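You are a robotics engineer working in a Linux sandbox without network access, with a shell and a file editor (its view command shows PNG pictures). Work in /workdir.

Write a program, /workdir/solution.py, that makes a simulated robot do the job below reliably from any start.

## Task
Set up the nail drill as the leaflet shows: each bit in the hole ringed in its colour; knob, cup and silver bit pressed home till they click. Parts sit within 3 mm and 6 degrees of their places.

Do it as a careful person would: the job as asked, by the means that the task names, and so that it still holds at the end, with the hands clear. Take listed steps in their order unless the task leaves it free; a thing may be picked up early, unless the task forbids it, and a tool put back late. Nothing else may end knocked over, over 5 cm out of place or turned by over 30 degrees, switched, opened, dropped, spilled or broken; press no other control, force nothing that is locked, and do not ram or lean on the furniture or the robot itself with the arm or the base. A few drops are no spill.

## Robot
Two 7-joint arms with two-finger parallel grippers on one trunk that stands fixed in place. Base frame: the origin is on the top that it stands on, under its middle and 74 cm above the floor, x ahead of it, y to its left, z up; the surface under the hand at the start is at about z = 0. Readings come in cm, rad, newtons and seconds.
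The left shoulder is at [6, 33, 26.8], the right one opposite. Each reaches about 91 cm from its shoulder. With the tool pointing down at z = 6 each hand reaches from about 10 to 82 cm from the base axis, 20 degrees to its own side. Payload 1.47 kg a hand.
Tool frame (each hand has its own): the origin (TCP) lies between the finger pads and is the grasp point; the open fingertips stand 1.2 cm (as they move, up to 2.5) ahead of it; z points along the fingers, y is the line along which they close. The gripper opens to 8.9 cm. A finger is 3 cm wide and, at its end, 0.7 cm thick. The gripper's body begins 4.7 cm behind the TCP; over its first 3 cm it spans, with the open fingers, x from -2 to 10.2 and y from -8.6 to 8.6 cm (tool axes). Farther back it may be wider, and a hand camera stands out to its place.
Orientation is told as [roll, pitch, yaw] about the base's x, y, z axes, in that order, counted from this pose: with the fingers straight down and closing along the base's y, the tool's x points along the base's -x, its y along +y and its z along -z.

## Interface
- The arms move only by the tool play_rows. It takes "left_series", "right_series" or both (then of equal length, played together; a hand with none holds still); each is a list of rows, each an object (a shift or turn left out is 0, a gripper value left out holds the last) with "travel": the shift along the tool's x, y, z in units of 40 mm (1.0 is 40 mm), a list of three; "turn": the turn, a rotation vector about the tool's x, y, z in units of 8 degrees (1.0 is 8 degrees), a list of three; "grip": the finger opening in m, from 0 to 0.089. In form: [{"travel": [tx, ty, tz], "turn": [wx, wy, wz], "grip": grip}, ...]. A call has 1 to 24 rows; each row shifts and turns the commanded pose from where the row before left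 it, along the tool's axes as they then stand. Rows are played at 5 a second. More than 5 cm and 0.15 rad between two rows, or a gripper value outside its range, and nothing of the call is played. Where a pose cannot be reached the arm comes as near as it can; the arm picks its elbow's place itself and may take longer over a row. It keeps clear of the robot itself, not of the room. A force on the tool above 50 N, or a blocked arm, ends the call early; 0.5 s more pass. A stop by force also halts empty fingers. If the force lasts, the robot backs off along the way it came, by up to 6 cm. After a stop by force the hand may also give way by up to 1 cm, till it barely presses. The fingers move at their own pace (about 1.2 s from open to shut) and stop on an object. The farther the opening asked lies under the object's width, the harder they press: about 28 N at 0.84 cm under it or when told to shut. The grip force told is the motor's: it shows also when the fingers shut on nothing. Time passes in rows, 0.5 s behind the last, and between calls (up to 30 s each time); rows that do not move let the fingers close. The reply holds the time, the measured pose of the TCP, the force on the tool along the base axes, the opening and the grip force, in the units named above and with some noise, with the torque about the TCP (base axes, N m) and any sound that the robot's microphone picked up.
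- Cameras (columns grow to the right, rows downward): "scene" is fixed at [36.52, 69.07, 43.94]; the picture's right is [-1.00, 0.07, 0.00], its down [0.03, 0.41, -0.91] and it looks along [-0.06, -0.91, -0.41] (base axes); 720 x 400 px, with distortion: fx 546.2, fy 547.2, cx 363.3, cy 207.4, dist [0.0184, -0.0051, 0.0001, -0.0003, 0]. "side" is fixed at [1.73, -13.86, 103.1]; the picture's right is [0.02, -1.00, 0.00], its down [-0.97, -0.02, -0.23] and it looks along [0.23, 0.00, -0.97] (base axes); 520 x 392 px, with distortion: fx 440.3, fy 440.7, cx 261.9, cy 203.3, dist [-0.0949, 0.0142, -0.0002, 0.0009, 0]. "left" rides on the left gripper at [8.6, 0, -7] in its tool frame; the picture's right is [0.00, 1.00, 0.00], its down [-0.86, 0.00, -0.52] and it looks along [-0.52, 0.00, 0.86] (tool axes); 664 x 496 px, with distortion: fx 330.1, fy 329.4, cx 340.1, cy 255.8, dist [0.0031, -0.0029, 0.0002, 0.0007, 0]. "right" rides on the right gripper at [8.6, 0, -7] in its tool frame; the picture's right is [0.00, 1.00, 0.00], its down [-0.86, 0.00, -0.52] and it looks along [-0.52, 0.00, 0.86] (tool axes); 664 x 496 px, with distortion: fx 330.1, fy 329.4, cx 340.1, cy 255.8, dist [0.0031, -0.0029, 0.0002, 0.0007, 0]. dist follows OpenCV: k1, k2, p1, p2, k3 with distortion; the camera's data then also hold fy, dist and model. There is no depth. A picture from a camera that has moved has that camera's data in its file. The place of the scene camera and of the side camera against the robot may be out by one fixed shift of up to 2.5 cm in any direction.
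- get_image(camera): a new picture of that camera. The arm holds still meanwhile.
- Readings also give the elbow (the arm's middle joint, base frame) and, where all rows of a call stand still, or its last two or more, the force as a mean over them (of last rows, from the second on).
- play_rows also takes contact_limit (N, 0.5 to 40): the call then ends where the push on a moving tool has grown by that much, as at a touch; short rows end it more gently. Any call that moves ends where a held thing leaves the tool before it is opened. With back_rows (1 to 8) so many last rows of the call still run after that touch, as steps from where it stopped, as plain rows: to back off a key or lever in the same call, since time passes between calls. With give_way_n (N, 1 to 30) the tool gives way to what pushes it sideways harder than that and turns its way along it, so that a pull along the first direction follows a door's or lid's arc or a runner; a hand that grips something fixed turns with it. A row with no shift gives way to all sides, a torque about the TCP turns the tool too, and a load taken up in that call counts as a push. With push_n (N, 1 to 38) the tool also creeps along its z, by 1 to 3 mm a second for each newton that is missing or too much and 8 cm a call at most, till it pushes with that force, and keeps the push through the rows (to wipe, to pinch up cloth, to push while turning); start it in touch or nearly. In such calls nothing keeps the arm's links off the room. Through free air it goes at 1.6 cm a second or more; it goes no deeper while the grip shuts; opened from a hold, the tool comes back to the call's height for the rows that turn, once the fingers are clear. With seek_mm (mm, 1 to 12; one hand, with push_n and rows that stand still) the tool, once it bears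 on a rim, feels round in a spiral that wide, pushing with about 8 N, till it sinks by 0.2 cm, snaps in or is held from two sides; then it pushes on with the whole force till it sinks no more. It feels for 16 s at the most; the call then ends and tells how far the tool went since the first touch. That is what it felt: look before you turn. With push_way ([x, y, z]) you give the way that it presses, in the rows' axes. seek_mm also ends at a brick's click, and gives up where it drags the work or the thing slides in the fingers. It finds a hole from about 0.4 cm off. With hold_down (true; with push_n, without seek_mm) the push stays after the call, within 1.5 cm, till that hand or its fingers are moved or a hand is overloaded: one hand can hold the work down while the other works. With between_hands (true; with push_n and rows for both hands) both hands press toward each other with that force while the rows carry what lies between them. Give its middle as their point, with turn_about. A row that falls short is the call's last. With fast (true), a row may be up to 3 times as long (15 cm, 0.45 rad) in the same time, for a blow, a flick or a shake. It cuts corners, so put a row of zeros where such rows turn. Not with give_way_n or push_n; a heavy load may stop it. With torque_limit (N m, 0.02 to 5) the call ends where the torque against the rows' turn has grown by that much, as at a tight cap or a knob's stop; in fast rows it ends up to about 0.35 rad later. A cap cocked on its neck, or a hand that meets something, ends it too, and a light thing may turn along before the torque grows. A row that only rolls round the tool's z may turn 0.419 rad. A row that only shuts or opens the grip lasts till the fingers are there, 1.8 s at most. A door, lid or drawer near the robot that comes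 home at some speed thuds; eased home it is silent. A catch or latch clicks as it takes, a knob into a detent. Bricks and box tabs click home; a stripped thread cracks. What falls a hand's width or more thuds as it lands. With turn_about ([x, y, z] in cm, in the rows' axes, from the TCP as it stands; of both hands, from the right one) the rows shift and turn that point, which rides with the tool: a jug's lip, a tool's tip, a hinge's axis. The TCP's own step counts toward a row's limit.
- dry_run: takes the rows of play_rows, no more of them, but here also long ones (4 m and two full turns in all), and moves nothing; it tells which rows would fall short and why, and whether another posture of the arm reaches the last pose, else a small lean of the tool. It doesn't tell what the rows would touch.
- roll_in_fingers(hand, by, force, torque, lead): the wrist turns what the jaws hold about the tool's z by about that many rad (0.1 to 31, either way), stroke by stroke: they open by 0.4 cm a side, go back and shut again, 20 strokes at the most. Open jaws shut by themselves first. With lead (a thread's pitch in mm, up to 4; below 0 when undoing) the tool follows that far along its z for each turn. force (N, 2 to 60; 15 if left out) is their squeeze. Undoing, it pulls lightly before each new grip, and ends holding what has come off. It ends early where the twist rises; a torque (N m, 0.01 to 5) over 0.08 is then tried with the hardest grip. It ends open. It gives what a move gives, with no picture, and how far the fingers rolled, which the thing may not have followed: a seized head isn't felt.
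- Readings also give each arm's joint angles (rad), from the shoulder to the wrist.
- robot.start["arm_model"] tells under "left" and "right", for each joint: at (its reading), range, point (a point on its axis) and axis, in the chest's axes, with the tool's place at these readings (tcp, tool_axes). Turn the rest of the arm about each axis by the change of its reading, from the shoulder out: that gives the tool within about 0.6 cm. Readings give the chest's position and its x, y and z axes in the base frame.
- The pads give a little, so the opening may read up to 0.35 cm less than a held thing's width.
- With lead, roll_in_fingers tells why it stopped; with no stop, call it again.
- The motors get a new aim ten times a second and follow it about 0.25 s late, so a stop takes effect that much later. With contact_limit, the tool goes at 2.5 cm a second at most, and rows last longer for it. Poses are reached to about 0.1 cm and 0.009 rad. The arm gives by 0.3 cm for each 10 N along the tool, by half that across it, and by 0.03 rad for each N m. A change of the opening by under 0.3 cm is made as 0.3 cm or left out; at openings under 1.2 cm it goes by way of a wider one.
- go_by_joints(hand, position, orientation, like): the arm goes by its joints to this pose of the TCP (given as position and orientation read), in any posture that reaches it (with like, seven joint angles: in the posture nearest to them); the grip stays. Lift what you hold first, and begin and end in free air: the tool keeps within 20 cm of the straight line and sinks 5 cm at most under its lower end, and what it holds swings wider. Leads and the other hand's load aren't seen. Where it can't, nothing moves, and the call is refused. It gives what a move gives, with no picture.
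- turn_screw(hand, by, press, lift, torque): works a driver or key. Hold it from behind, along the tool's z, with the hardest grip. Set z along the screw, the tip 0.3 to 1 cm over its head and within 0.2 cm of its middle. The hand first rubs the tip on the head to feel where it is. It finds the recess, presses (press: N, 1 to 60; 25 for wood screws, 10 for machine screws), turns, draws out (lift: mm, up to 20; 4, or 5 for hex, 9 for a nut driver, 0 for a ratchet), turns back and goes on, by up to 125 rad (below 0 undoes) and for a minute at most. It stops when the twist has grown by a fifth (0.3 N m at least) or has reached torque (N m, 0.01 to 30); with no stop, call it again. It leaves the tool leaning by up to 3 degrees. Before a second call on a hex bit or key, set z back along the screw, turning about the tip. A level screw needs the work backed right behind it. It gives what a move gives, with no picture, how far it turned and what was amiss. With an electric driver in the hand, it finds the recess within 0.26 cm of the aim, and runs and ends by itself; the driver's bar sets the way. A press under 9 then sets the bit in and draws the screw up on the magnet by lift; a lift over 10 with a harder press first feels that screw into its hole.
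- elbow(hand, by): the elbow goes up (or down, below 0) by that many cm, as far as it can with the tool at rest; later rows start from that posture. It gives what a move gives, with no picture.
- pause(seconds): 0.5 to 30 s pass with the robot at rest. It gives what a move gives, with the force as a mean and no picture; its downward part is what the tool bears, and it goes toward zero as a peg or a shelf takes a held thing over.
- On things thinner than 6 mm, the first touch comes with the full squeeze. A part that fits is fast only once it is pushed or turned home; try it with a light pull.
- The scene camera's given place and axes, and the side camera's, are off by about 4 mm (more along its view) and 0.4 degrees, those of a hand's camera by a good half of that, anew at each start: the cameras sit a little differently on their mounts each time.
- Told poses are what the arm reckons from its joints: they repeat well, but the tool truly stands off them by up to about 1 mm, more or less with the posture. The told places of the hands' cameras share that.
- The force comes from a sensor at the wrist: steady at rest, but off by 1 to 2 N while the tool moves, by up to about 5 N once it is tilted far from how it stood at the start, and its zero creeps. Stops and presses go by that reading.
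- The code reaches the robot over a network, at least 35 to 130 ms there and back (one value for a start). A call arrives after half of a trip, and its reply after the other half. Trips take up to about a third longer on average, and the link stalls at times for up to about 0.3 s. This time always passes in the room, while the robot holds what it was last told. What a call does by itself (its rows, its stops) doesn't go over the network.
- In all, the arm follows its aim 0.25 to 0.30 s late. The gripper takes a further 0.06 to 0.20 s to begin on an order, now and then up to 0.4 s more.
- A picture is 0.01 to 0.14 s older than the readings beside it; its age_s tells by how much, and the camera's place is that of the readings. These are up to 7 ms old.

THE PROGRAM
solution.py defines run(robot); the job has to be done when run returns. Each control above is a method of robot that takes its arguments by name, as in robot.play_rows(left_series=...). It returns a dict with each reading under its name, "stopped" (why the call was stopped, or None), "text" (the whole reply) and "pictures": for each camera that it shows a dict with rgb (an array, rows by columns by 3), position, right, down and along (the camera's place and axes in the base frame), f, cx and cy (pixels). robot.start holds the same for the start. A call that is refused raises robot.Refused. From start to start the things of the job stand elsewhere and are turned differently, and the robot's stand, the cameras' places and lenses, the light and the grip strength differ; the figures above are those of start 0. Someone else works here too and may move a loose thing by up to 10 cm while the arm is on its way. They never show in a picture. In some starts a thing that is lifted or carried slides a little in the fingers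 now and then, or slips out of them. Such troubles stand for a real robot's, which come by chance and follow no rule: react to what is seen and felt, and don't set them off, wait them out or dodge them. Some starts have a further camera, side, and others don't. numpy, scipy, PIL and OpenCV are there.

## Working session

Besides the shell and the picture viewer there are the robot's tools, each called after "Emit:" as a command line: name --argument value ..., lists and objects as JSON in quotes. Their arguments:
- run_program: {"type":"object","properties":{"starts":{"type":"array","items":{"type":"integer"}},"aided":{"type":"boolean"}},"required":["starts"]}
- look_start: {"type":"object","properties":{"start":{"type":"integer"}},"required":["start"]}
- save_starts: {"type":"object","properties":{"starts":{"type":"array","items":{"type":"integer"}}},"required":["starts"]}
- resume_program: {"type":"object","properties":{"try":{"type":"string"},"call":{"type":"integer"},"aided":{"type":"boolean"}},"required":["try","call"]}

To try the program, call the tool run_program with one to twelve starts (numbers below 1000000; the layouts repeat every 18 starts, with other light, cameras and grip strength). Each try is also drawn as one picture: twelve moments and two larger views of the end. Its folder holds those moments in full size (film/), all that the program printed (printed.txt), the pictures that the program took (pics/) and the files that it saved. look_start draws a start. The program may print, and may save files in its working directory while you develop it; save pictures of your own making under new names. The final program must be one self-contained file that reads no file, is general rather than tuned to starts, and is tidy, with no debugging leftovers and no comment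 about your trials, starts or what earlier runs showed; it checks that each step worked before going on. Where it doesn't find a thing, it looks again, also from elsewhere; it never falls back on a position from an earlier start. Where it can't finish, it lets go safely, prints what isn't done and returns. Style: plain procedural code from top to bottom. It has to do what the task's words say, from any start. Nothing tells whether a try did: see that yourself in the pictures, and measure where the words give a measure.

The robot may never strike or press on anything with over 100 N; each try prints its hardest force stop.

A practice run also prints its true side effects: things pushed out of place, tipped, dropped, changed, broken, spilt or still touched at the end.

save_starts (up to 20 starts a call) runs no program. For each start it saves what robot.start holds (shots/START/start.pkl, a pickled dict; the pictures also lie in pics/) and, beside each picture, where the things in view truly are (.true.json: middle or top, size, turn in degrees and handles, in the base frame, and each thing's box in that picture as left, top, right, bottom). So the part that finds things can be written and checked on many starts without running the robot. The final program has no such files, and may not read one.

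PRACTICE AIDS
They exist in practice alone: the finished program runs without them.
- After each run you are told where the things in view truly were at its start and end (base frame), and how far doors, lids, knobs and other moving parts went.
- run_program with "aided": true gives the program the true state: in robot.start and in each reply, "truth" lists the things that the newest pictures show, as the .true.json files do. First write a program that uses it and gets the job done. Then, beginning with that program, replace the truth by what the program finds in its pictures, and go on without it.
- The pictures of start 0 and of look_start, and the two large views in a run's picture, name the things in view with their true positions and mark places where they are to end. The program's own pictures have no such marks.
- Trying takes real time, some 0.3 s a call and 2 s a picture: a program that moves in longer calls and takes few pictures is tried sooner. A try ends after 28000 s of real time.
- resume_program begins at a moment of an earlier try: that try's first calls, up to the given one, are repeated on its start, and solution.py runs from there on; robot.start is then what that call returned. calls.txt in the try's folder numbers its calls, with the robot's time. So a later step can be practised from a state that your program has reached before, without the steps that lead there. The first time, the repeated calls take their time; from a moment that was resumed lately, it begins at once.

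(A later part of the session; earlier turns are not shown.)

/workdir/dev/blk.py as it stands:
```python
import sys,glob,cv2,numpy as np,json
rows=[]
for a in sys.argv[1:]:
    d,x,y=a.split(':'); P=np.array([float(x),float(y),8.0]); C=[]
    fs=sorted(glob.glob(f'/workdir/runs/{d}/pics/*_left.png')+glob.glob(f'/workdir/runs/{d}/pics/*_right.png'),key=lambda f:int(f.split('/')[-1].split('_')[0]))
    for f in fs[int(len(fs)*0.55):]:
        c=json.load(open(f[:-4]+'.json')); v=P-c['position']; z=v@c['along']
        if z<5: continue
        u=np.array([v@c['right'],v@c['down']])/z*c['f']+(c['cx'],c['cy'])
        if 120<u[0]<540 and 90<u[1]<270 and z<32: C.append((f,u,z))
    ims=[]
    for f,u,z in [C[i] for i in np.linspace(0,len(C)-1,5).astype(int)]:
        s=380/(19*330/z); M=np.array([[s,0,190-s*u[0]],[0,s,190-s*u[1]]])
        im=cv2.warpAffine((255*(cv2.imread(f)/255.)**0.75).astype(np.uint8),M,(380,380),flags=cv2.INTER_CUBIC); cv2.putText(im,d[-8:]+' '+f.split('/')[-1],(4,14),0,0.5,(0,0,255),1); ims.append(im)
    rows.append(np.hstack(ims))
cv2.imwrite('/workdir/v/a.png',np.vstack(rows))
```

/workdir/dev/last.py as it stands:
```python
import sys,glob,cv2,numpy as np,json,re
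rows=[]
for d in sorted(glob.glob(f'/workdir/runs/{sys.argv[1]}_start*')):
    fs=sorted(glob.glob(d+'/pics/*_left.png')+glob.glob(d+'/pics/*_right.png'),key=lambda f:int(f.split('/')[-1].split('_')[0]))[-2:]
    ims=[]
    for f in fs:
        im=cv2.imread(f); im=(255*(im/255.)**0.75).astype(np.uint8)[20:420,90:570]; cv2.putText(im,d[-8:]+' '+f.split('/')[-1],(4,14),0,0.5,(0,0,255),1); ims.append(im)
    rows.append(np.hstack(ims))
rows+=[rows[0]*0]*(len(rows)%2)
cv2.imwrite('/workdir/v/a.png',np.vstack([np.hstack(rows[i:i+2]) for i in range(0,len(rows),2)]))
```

View /workdir/v/b.png

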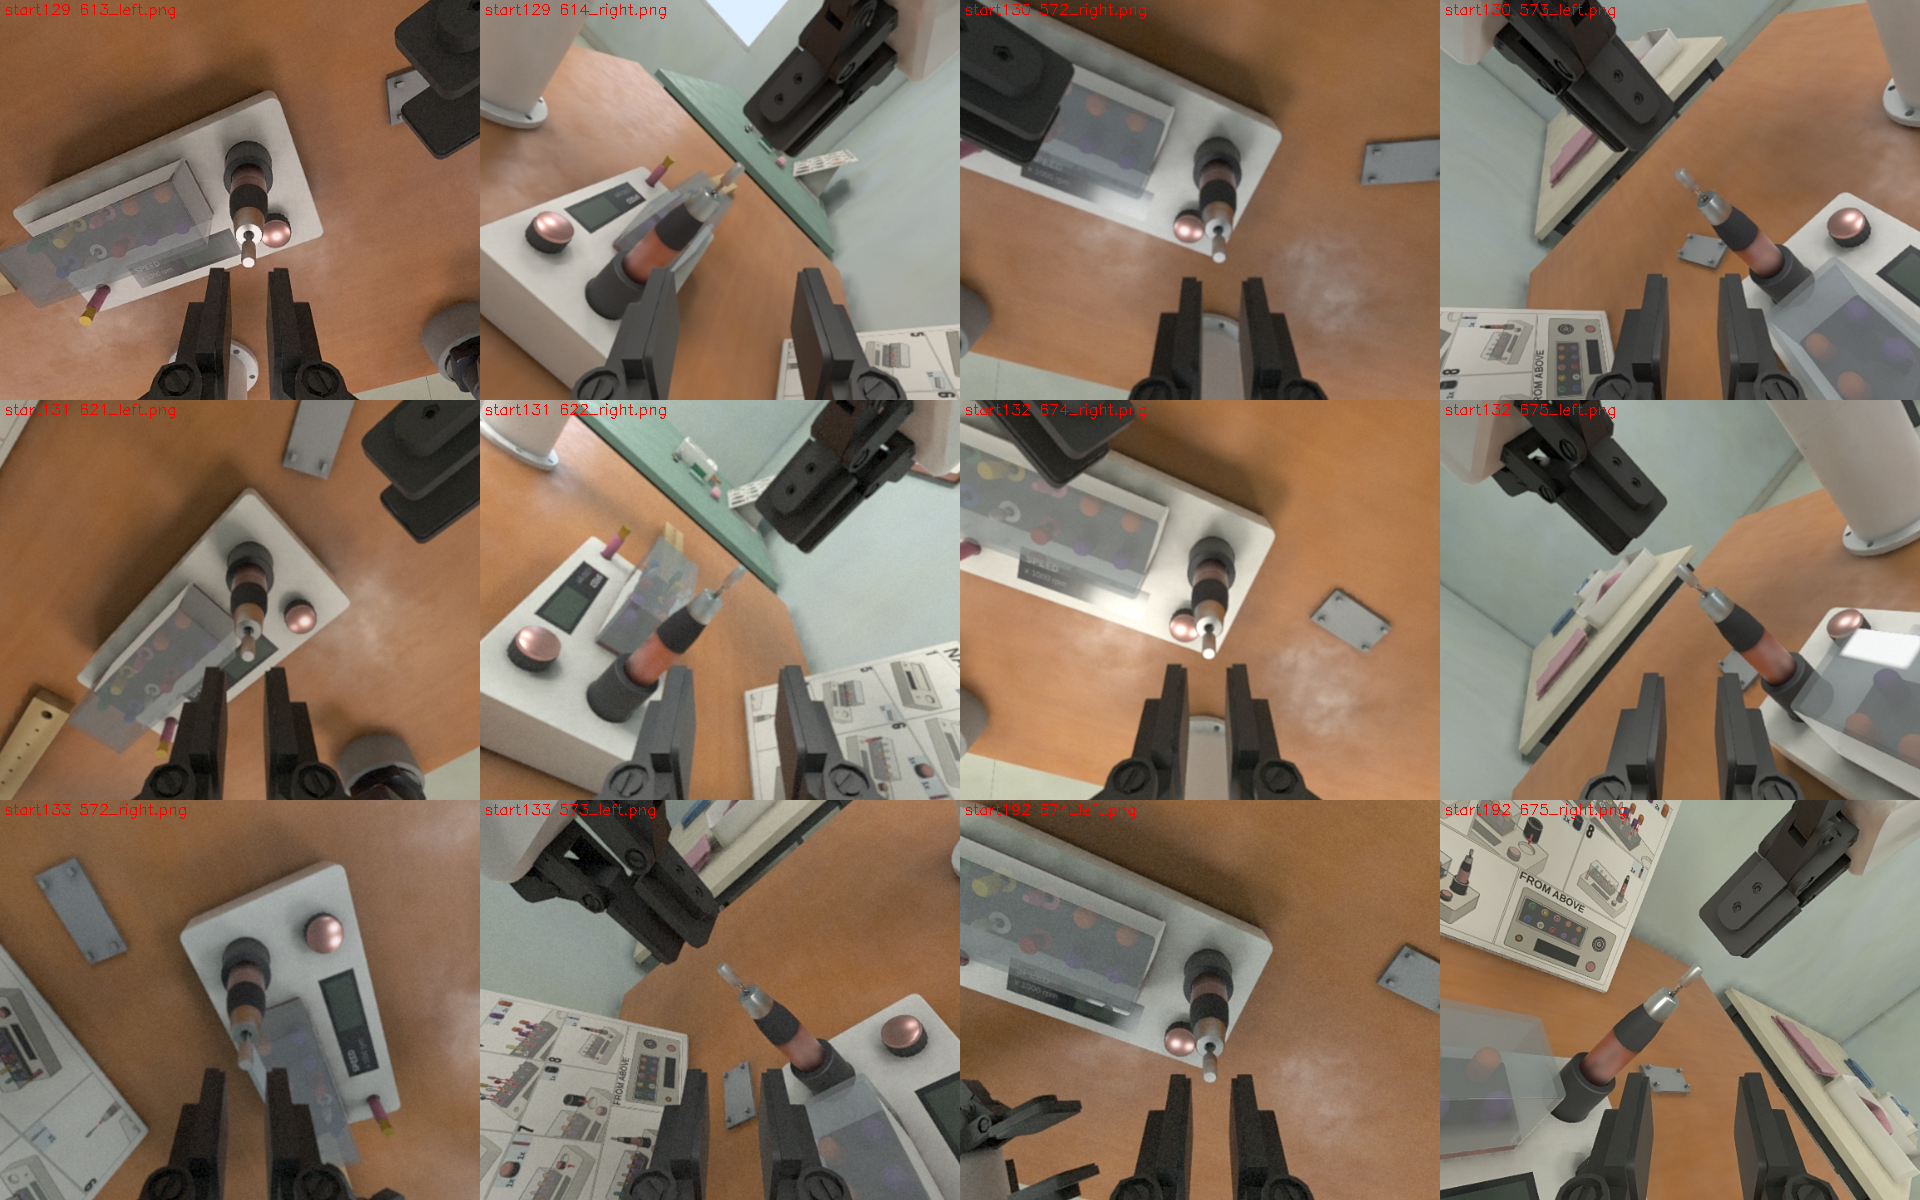

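View /workdir/v/a.png

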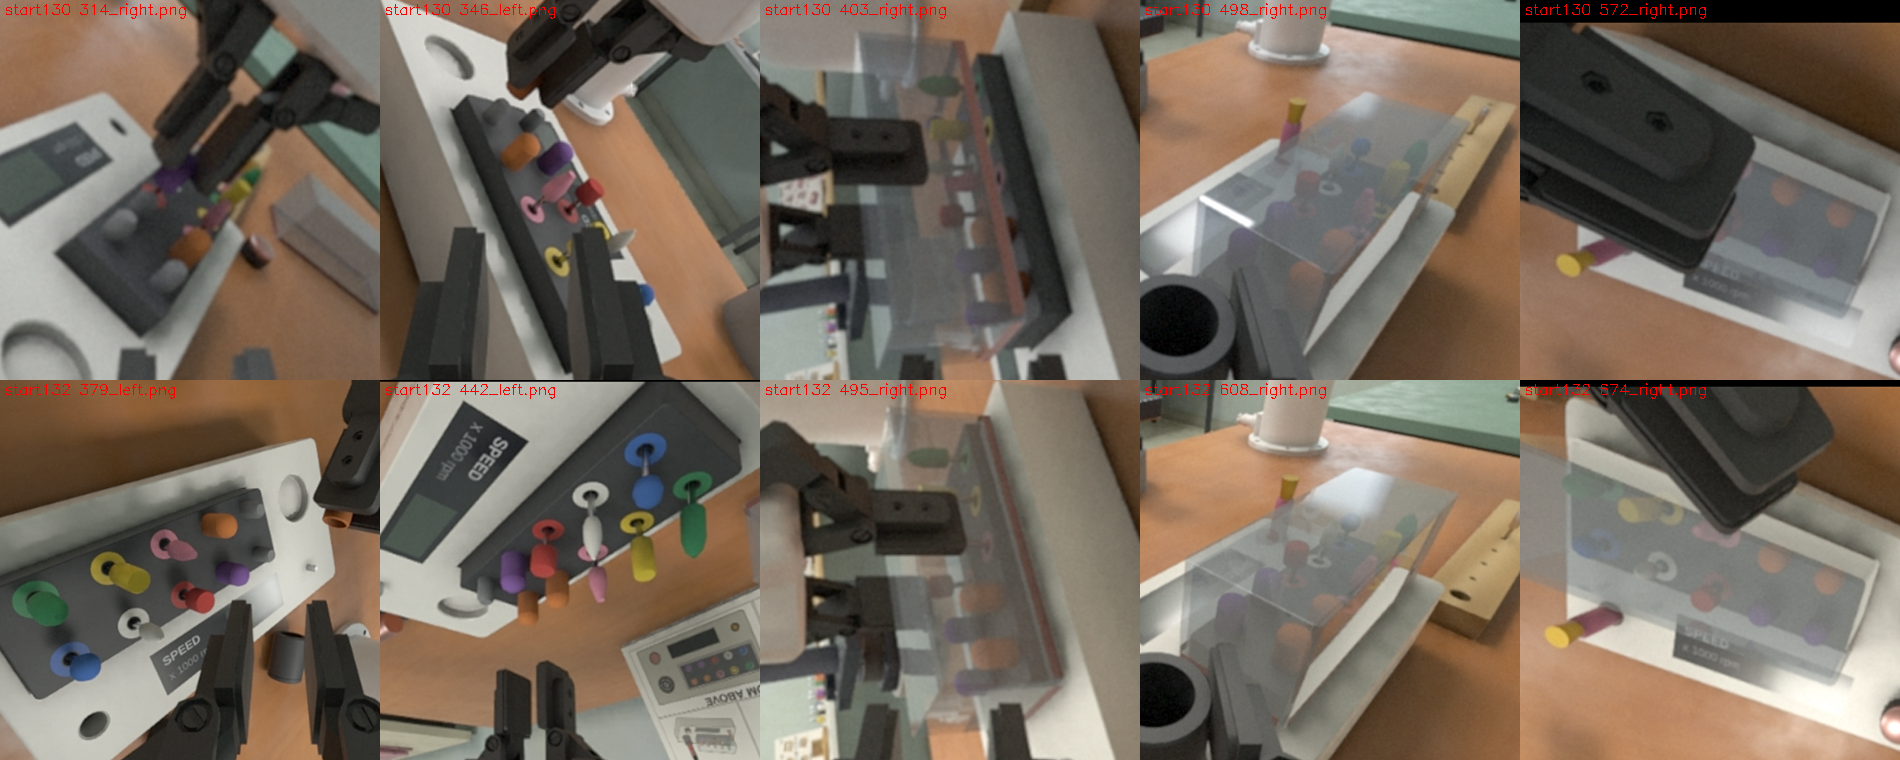

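Emit:
run_program --starts '[134,135,136,137,139,140,141]'

```text
start 134: the program ran to its end; ended at 1066 s after 565 calls; force stops 0; side effects: none; picture: runs/045_start134/film.png
truly, at the start (base frame, cm): bit block middle [9.2, -14.3, 1.7], turned -101.0 degrees; green bullet bit middle [35.5, 14.6, 3.0], turned 94.0 degrees; yellow barrel bit middle [34.9, 24.2, 2.8], turned 94.0 degrees; pink cone bit middle [35.9, 8.3, 2.8], turned 94.0 degrees; blue ball bit middle [25.5, 18.4, 0.4], turned -125.0 degrees; white flame bit middle [35.7, 11.4, 2.8], turned 94.0 degrees; red drum bit middle [25.9, 3.1, 0.6], turned 33.0 degrees; wire brush middle [36.1, 5.2, 3.7], turned 94.0 degrees; orange sanding sleeve middle [42.0, -0.2, 1.0], turned -64.0 degrees; orange sanding sleeve middle [24.5, -34.8, 1.0], turned 153.0 degrees; purple sanding sleeve middle [14.9, -28.7, 1.0], turned 72.0 degrees; purple sanding sleeve middle [26.8, -42.2, 1.0], turned 109.0 degrees; clear hood middle [48.6, 16.8, 2.8], turned 122.0 degrees; drill handpiece middle [46.2, -41.3, 1.8], turned -7.0 degrees; speed knob middle [45.8, -22.9, 0.9], turned 72.0 degrees; charging cup middle [43.6, -8.6, 1.8], turned 59.0 degrees
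truly, at the end (base frame, cm): bit block middle [32.5, -11.3, 6.1], turned -90.0 degrees; green bullet bit middle [34.0, -5.5, 7.3], turned -158.0 degrees; yellow barrel bit middle [34.0, -8.4, 7.1], turned 113.0 degrees; pink cone bit middle [33.9, -11.3, 7.1], turned 46.0 degrees; blue ball bit middle [31.1, -5.4, 6.8], turned 58.0 degrees; white flame bit middle [31.0, -8.4, 7.1], turned 90.0 degrees; red drum bit middle [30.9, -11.3, 6.8], turned 51.0 degrees; wire brush middle [26.4, -5.0, 6.3], turned 112.0 degrees; orange sanding sleeve middle [34.0, -17.1, 7.4], turned -73.0 degrees; orange sanding sleeve middle [34.0, -14.2, 7.4], turned -144.0 degrees; purple sanding sleeve middle [31.0, -14.1, 7.4], turned -95.0 degrees; purple sanding sleeve middle [31.0, -17.1, 7.4], turned -79.0 degrees; clear hood middle [32.5, -11.3, 7.8], turned 90.0 degrees; drill handpiece middle [32.8, -23.5, 10.6], turned -146.0 degrees; speed knob middle [26.7, -23.5, 5.9], turned 71.0 degrees; charging cup middle [32.9, -23.5, 6.4], turned -79.0 degrees
the cup has to be taken anew
The nail drill is set up.

start 135: the program ran to its end; ended at 914 s after 504 calls; force stops 0; side effects: none; picture: runs/045_start135/film.png
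truly, at the start (base frame, cm): bit block middle [22.2, 16.9, 1.7], turned 32.0 degrees; green bullet bit middle [37.4, 11.1, 3.0], turned 86.0 degrees; yellow barrel bit middle [38.1, 20.7, 2.8], turned 86.0 degrees; pink cone bit middle [36.9, 4.7, 2.8], turned 86.0 degrees; blue ball bit middle [20.3, -5.4, 0.4], turned -11.0 degrees; white flame bit middle [37.1, 7.9, 2.8], turned 86.0 degrees; red drum bit middle [27.8, 32.5, 0.6], turned -154.0 degrees; wire brush middle [36.7, 1.6, 3.7], turned 86.0 degrees; orange sanding sleeve middle [42.4, -32.9, 1.0], turned -160.0 degrees; orange sanding sleeve middle [43.4, -8.4, 1.0], turned -99.0 degrees; purple sanding sleeve middle [16.2, -31.4, 1.0], turned 6.0 degrees; purple sanding sleeve middle [14.2, -43.0, 1.0], turned -20.0 degrees; clear hood middle [51.4, 17.9, 2.8], turned -174.0 degrees; drill handpiece middle [34.4, -36.8, 1.8], turned 7.0 degrees; speed knob middle [3.3, -44.1, 0.9], turned 172.0 degrees; charging cup middle [27.6, -45.0, 1.8], turned -104.0 degrees
truly, at the end (base frame, cm): bit block middle [32.5, -11.4, 6.1], turned -90.0 degrees; green bullet bit middle [34.1, -5.7, 7.3], turned 135.0 degrees; yellow barrel bit middle [34.1, -8.4, 7.1], turned 21.0 degrees; pink cone bit middle [34.1, -11.3, 7.1], turned 90.0 degrees; blue ball bit middle [31.0, -5.5, 6.8], turned 1.0 degrees; white flame bit middle [30.9, -8.4, 7.1], turned 90.0 degrees; red drum bit middle [31.0, -11.4, 6.8], turned 70.0 degrees; wire brush middle [36.6, 1.5, 3.7], turned 86.0 degrees; orange sanding sleeve middle [34.0, -17.2, 7.4], turned -147.0 degrees; orange sanding sleeve middle [34.0, -14.3, 7.4], turned -111.0 degrees; purple sanding sleeve middle [31.0, -14.3, 7.4], turned -74.0 degrees; purple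 sanding sleeve middle [37.7, -12.1, 1.0], turned -5.0 degrees; clear hood middle [51.4, 17.9, 2.8], turned -174.0 degrees; drill handpiece middle [34.4, -36.8, 1.8], turned 7.0 degrees; speed knob middle [3.3, -44.1, 0.9], turned 172.0 degrees; charging cup middle [27.6, -45.0, 1.8], turned -104.0 degrees
the right arm was stopped on its way: stopped (right hand): the held thing left the tool; the commanded pose is now the measured one
the purple sleeve 2 cannot be come at
there is no way to take the purple sleeve 2
there is no way to take the purple sleeve 2
there is no way to take the purple sleeve 2
there is no way to take the purple sleeve 2
there is no way to take the purple sleeve 2
the purple sleeve 2 cannot be come at
the purple sleeve 2 cannot be come at
the purple sleeve 2 cannot be come at
the purple sleeve 2 cannot be come at
there is no way to take the purple sleeve 2
Not done: the purple sleeve 2 could not be set in; the purple sleeve 2 is not set in; the hood is not set in; the knob is not set in; the brush is not set in; the cup is not set in; the handpiece is not set in; the silver bit is not set in

start 136: the program ran to its end; ended at 962 s after 584 calls; force stops 0; side effects: none; picture: runs/045_start136/film.png
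truly, at the start (base frame, cm): bit block middle [11.8, 19.7, 1.7], turned 22.0 degrees; green bullet bit middle [31.6, 24.1, 3.0], turned 84.0 degrees; yellow barrel bit middle [32.6, 33.7, 2.8], turned 84.0 degrees; pink cone bit middle [31.0, 17.8, 2.8], turned 84.0 degrees; blue ball bit middle [48.6, -0.9, 0.4], turned 15.0 degrees; white flame bit middle [31.3, 21.0, 2.8], turned 84.0 degrees; red drum bit middle [52.8, 31.3, 0.6], turned -52.0 degrees; wire brush middle [30.6, 14.7, 3.7], turned 84.0 degrees; orange sanding sleeve middle [25.1, -23.2, 1.0], turned 6.0 degrees; orange sanding sleeve middle [46.6, -30.5, 1.0], turned -159.0 degrees; purple sanding sleeve middle [32.0, -46.0, 1.0], turned 104.0 degrees; purple sanding sleeve middle [34.2, -40.7, 1.0], turned 163.0 degrees; clear hood middle [45.2, 15.0, 2.8], turned -75.0 degrees; drill handpiece middle [39.5, -33.8, 1.8], turned 14.0 degrees; speed knob middle [14.5, 3.0, 0.9], turned 87.0 degrees; charging cup middle [16.6, -20.6, 1.8], turned -26.0 degrees
truly, at the end (base frame, cm): bit block middle [32.2, -1.0, 6.1], turned -89.0 degrees; green bullet bit middle [33.7, 4.7, 7.3], turned 42.0 degrees; yellow barrel bit middle [33.8, 1.9, 7.1], turned 90.0 degrees; pink cone bit middle [33.7, -1.0, 7.1], turned 43.0 degrees; blue ball bit middle [30.7, 4.7, 6.8], turned -17.0 degrees; white flame bit middle [30.6, 1.8, 7.1], turned 91.0 degrees; red drum bit middle [30.7, -1.1, 6.8], turned -95.0 degrees; wire brush middle [26.1, 5.1, 6.3], turned 136.0 degrees; orange sanding sleeve middle [33.8, -3.9, 7.4], turned 157.0 degrees; orange sanding sleeve middle [33.9, -6.8, 7.4], turned -142.0 degrees; purple sanding sleeve middle [30.9, -6.9, 7.4], turned 17.0 degrees; purple sanding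 sleeve middle [30.8, -3.9, 7.4], turned 61.0 degrees; clear hood middle [32.3, -1.0, 7.8], turned -89.0 degrees; drill handpiece middle [32.9, -13.4, 10.6], turned -122.0 degrees; speed knob middle [26.6, -13.4, 5.9], turned 84.0 degrees; charging cup middle [32.8, -13.3, 6.4], turned -77.0 degrees
the block has to be taken anew
the cup has to be taken anew
The nail drill is set up.

start 137: the program ran to its end; ended at 808 s after 506 calls; force stops 0; side effects: none; picture: runs/045_start137/film.png
truly, at the start (base frame, cm): bit block middle [44.5, 12.1, 1.7], turned -109.0 degrees; green bullet bit middle [34.5, 23.3, 3.0], turned 90.0 degrees; yellow barrel bit middle [34.5, 32.9, 2.8], turned 90.0 degrees; pink cone bit middle [34.5, 16.9, 2.8], turned 90.0 degrees; blue ball bit middle [18.6, 9.2, 0.4], turned -160.0 degrees; white flame bit middle [34.5, 20.1, 2.8], turned 90.0 degrees; red drum bit middle [20.0, 30.3, 0.6], turned 79.0 degrees; wire brush middle [34.5, 13.8, 3.7], turned 90.0 degrees; orange sanding sleeve middle [47.3, -39.9, 1.0], turned -51.0 degrees; orange sanding sleeve middle [18.0, -12.4, 1.0], turned 94.0 degrees; purple sanding sleeve middle [40.1, -38.9, 1.0], turned -135.0 degrees; purple sanding sleeve middle [35.2, -43.0, 1.0], turned -38.0 degrees; clear hood middle [51.2, 27.4, 2.8], turned -159.0 degrees; drill handpiece middle [43.9, -18.0, 1.8], turned -7.0 degrees; speed knob middle [40.2, -32.7, 0.9], turned -119.0 degrees; charging cup middle [29.8, -24.5, 1.8], turned -74.0 degrees
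truly, at the end (base frame, cm): bit block middle [32.5, -1.2, 6.1], turned -90.0 degrees; yellow barrel bit middle [34.0, 1.8, 7.1], turned 89.0 degrees; pink cone bit middle [33.9, -1.3, 7.1], turned 44.0 degrees; blue ball bit middle [31.0, 4.7, 6.8], turned -127.0 degrees; red drum bit middle [31.1, -1.1, 6.8], turned 108.0 degrees; wire brush middle [26.5, 5.0, 6.3], turned 90.0 degrees; orange sanding sleeve middle [33.9, -4.1, 7.4], turned 29.0 degrees; orange sanding sleeve middle [34.0, -7.0, 7.4], turned -147.0 degrees; purple sanding sleeve middle [31.0, -6.9, 7.4], turned -163.0 degrees; purple sanding sleeve middle [31.1, -4.0, 7.4], turned 13.0 degrees; clear hood middle [32.5, -1.1, 7.8], turned -90.0 degrees; drill handpiece middle [32.8, -13.5, 10.6], turned -123.0 degrees; speed knob middle [26.7, -13.5, 5.9], turned -159.0 degrees; charging cup middle [32.9, -13.5, 6.4], turned -68.0 degrees; silver carbide bit middle [32.9, -13.5, 17.0], turned -177.0 degrees
The nail drill is set up.

start 139: the program ran to its end; ended at 932 s after 565 calls; force stops 0; side effects: none; picture: runs/045_start139/film.png
truly, at the start (base frame, cm): bit block middle [8.6, 10.6, 1.7], turned 178.0 degrees; green bullet bit middle [29.5, 18.3, 3.0], turned 90.0 degrees; yellow barrel bit middle [29.5, 27.9, 2.8], turned 90.0 degrees; pink cone bit middle [29.5, 11.9, 2.8], turned 90.0 degrees; blue ball bit middle [14.1, 24.0, 0.4], turned 92.0 degrees; white flame bit middle [29.5, 15.1, 2.8], turned 90.0 degrees; red drum bit middle [7.2, 19.4, 0.6], turned 83.0 degrees; wire brush middle [29.5, 8.8, 3.7], turned 90.0 degrees; orange sanding sleeve middle [18.0, -35.6, 1.0], turned 23.0 degrees; orange sanding sleeve middle [44.6, -26.2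, 1.0], turned 24.0 degrees; purple sanding sleeve middle [39.2, -21.8, 1.0], turned -113.0 degrees; purple sanding sleeve middle [29.4, -49.8, 1.0], turned -155.0 degrees; clear hood middle [47.0, 22.3, 2.8], turned -55.0 degrees; drill handpiece middle [29.2, -34.4, 1.8], turned -26.0 degrees; speed knob middle [44.1, -14.6, 0.9], turned -50.0 degrees; charging cup middle [11.1, -18.5, 1.8], turned 19.0 degrees
truly, at the end (base frame, cm): bit block middle [27.5, -6.2, 6.1], turned -90.0 degrees; green bullet bit middle [29.0, -0.4, 7.3], turned 23.0 degrees; yellow barrel bit middle [28.9, -3.3, 7.1], turned 113.0 degrees; pink cone bit middle [28.9, -6.2, 7.1], turned 44.0 degrees; blue ball bit middle [26.1, -0.4, 6.8], turned -45.0 degrees; white flame bit middle [25.9, -3.4, 7.1], turned 113.0 degrees; red drum bit middle [26.0, -6.1, 6.8], turned -35.0 degrees; wire brush middle [21.5, 0.0, 6.3], turned 68.0 degrees; orange sanding sleeve middle [29.0, -9.0, 7.4], turned -51.0 degrees; orange sanding sleeve middle [29.1, -12.0, 7.4], turned 23.0 degrees; purple sanding sleeve middle [26.1, -9.1, 7.4], turned -111.0 degrees; purple sanding sleeve middle [26.0, -11.9, 7.4], turned -136.0 degrees; clear hood middle [27.5, -6.1, 7.8], turned -90.0 degrees; drill handpiece middle [27.9, -18.5, 10.6], turned -147.0 degrees; speed knob middle [21.7, -18.5, 5.9], turned 161.0 degrees; charging cup middle [27.9, -18.5, 6.4], turned -33.0 degrees
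the cup has to be taken anew
The nail drill is set up.

start 140: the program ran to its end; ended at 967 s after 576 calls; force stops 0; side effects: none; picture: runs/045_start140/film.png
truly, at the start (base frame, cm): bit block middle [11.1, 55.7, 1.7], turned 151.0 degrees; green bullet bit middle [33.5, 54.8, 3.0], turned 84.0 degrees; yellow barrel bit middle [34.5, 64.4, 2.8], turned 84.0 degrees; pink cone bit middle [32.8, 48.5, 2.8], turned 84.0 degrees; blue ball bit middle [51.9, 61.1, 0.4], turned 20.0 degrees; white flame bit middle [33.2, 51.7, 2.8], turned 84.0 degrees; red drum bit middle [42.3, 58.6, 0.6], turned 166.0 degrees; wire brush middle [32.5, 45.4, 3.7], turned 84.0 degrees; orange sanding sleeve middle [46.2, 30.1, 1.0], turned -77.0 degrees; orange sanding sleeve middle [23.7, -15.9, 1.0], turned -76.0 degrees; purple sanding sleeve middle [33.1, -8.3, 1.0], turned 163.0 degrees; purple sanding sleeve middle [18.8, 34.2, 1.0], turned -96.0 degrees; clear hood middle [18.2, 69.4, 2.8], turned -172.0 degrees; drill handpiece middle [42.2, 0.8, 1.8], turned 33.0 degrees; speed knob middle [31.2, -1.3, 0.9], turned -27.0 degrees; charging cup middle [12.0, 13.2, 1.8], turned -8.0 degrees
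truly, at the end (base frame, cm): bit block middle [32.5, 28.8, 6.1], turned -90.0 degrees; green bullet bit middle [34.1, 34.6, 7.3], turned 157.0 degrees; yellow barrel bit middle [34.1, 31.7, 7.1], turned 1.0 degrees; pink cone bit middle [34.0, 28.8, 7.1], turned -23.0 degrees; blue ball bit middle [31.0, 34.7, 6.8], turned -61.0 degrees; white flame bit middle [31.1, 31.7, 7.1], turned 0.0 degrees; red drum bit middle [31.0, 28.8, 6.8], turned -124.0 degrees; wire brush middle [26.5, 35.0, 6.3], turned 180.0 degrees; orange sanding sleeve middle [34.1, 25.9, 7.4], turned -121.0 degrees; orange sanding sleeve middle [34.1, 23.1, 7.4], turned -61.0 degrees; purple sanding sleeve middle [31.1, 23.1, 7.4], turned 73.0 degrees; purple sanding sleeve middle [31.1, 25.9, 7.4], turned -152.0 degrees; clear hood middle [32.6, 28.8, 7.8], turned 90.0 degrees; drill handpiece middle [32.9, 16.6, 10.6], turned 78.0 degrees; speed knob middle [26.7, 16.5, 5.9], turned -55.0 degrees; charging cup middle [32.9, 16.5, 6.4], turned -41.0 degrees
The nail drill is set up.

start 141: the program ran to its end; ended at 872 s after 545 calls; force stops 0; side effects: none; picture: runs/045_start141/film.png
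truly, at the start (base frame, cm): bit block middle [18.4, 0.1, 1.7], turned -87.0 degrees; green bullet bit middle [38.9, 26.2, 3.0], turned 102.0 degrees; yellow barrel bit middle [36.9, 35.6, 2.8], turned 102.0 degrees; pink cone bit middle [40.3, 20.0, 2.8], turned 102.0 degrees; blue ball bit middle [54.0, 22.8, 0.4], turned 7.0 degrees; white flame bit middle [39.6, 23.1, 2.8], turned 102.0 degrees; red drum bit middle [45.1, 3.9, 0.6], turned 0.0 degrees; wire brush middle [40.9, 16.9, 3.7], turned 102.0 degrees; orange sanding sleeve middle [41.6, -0.7, 1.0], turned 154.0 degrees; orange sanding sleeve middle [20.3, -23.8, 1.0], turned 72.0 degrees; purple sanding sleeve middle [28.4, -36.9, 1.0], turned 118.0 degrees; purple sanding sleeve middle [28.0, -21.9, 1.0], turned -162.0 degrees; clear hood middle [20.3, 22.5, 2.8], turned -39.0 degrees; drill handpiece middle [38.7, -30.2, 1.8], turned -2.0 degrees; speed knob middle [43.3, -15.9, 0.9], turned 63.0 degrees; charging cup middle [46.1, -23.0, 1.8], turned -88.0 degrees
truly, at the end (base frame, cm): bit block middle [32.5, -1.3, 6.1], turned -90.0 degrees; green bullet bit middle [34.1, 4.6, 7.3], turned 44.0 degrees; yellow barrel bit middle [34.1, 1.5, 7.1], turned 131.0 degrees; pink cone bit middle [33.9, -1.4, 7.1], turned 134.0 degrees; red drum bit middle [30.9, -1.3, 6.8], turned 101.0 degrees; wire brush middle [26.5, 4.9, 6.3], turned 67.0 degrees; orange sanding sleeve middle [34.0, -4.2, 7.4], turned 97.0 degrees; orange sanding sleeve middle [34.0, -7.1, 7.4], turned 90.0 degrees; purple sanding sleeve middle [31.0, -7.0, 7.4], turned 156.0 degrees; purple sanding sleeve middle [31.1, -4.2, 7.4], turned -121.0 degrees; clear hood middle [32.5, -1.2, 7.8], turned -89.0 degrees; drill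 handpiece middle [32.9, -13.6, 10.6], turned -124.0 degrees; speed knob middle [26.7, -13.6, 5.9], turned 129.0 degrees; charging cup middle [32.9, -13.6, 6.4], turned -90.0 degrees; silver carbide bit middle [32.9, -13.6, 17.0], turned -158.0 degrees
The nail drill is set up.
```

```bash
cd /workdir; cmp solution.py bak/final2.py && echo same; python dev/last.py 045; cp v/a.png v/b.png; python dev/blk.py 045_start137:32.5:-1.2 045_start141:32.5:-1.3
```

```text
same
```

View /workdir/v/b.png

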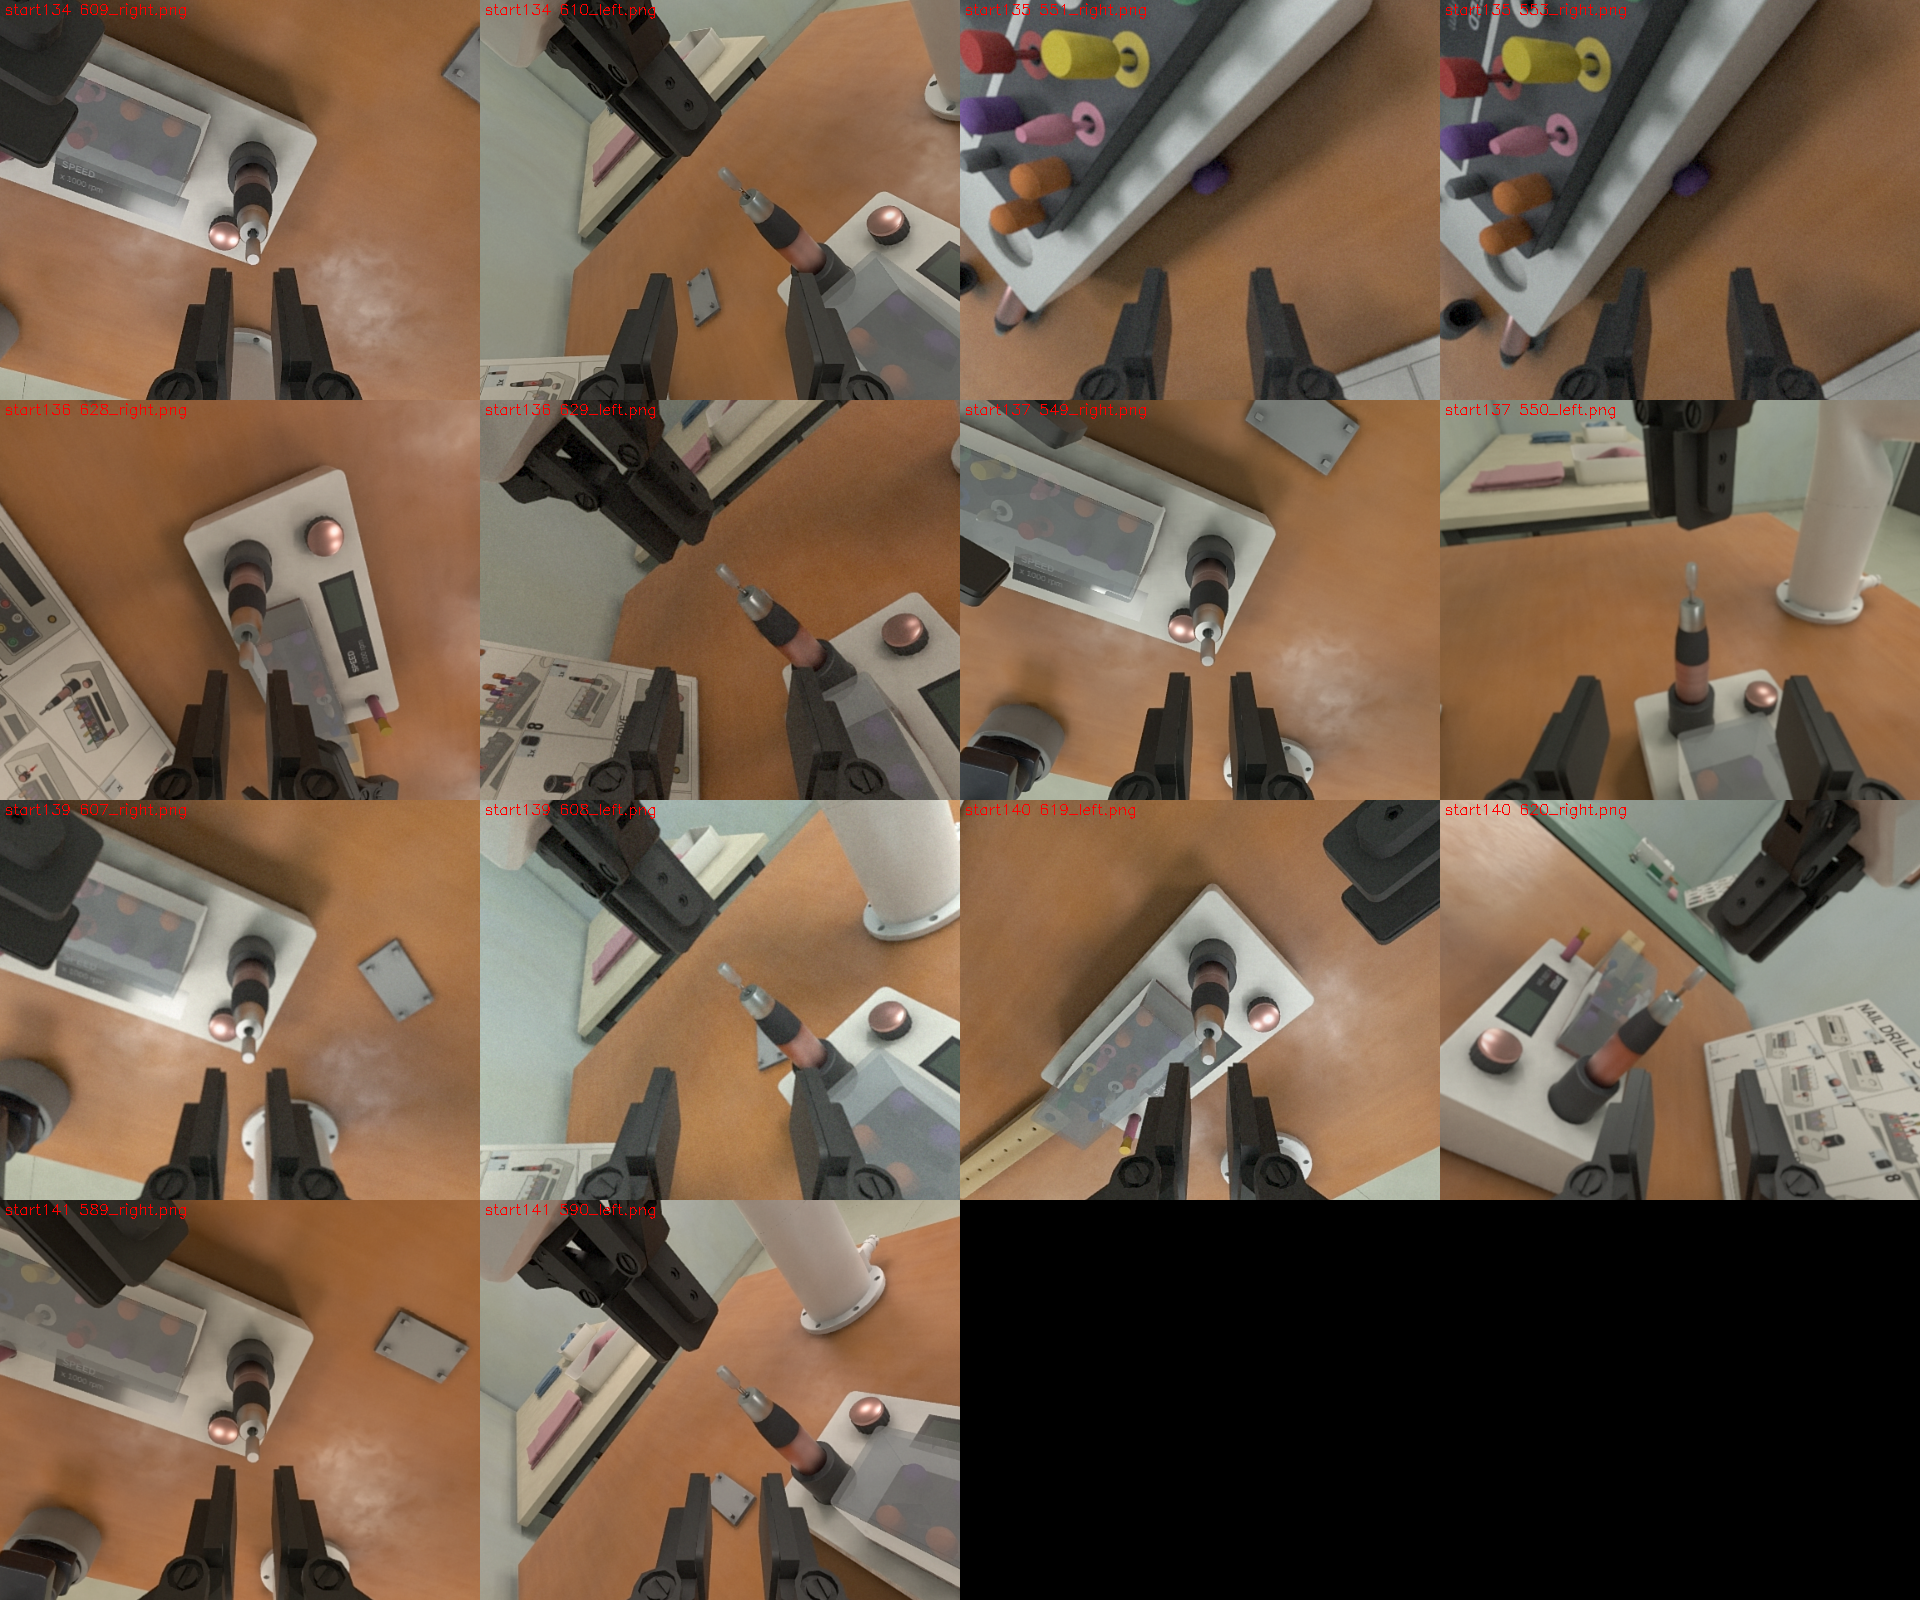

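View /workdir/v/a.png

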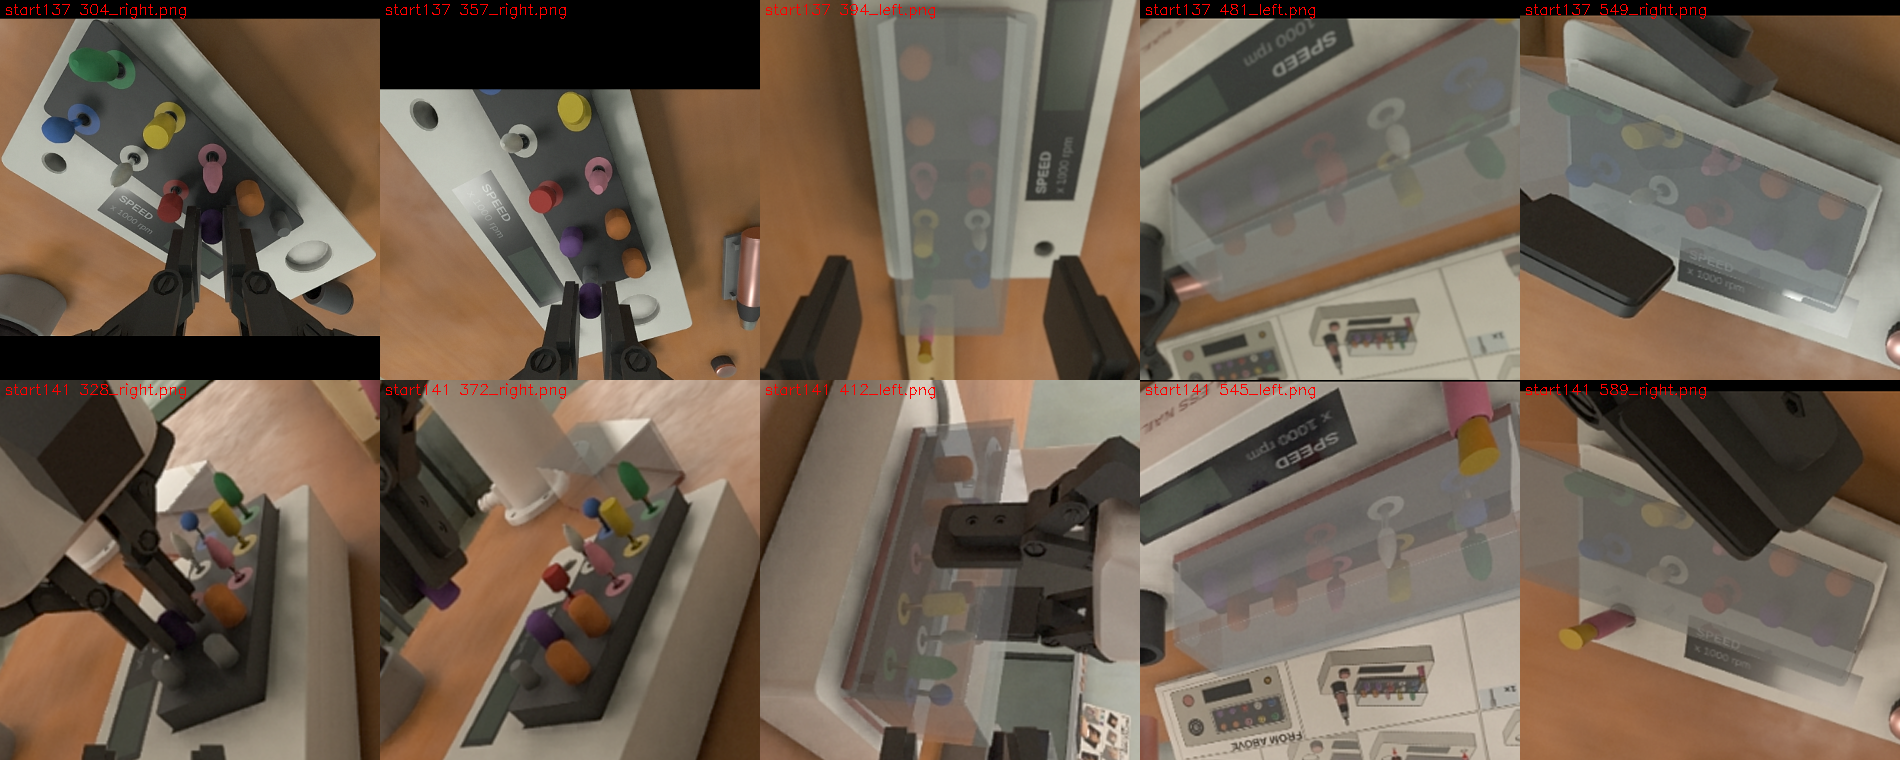

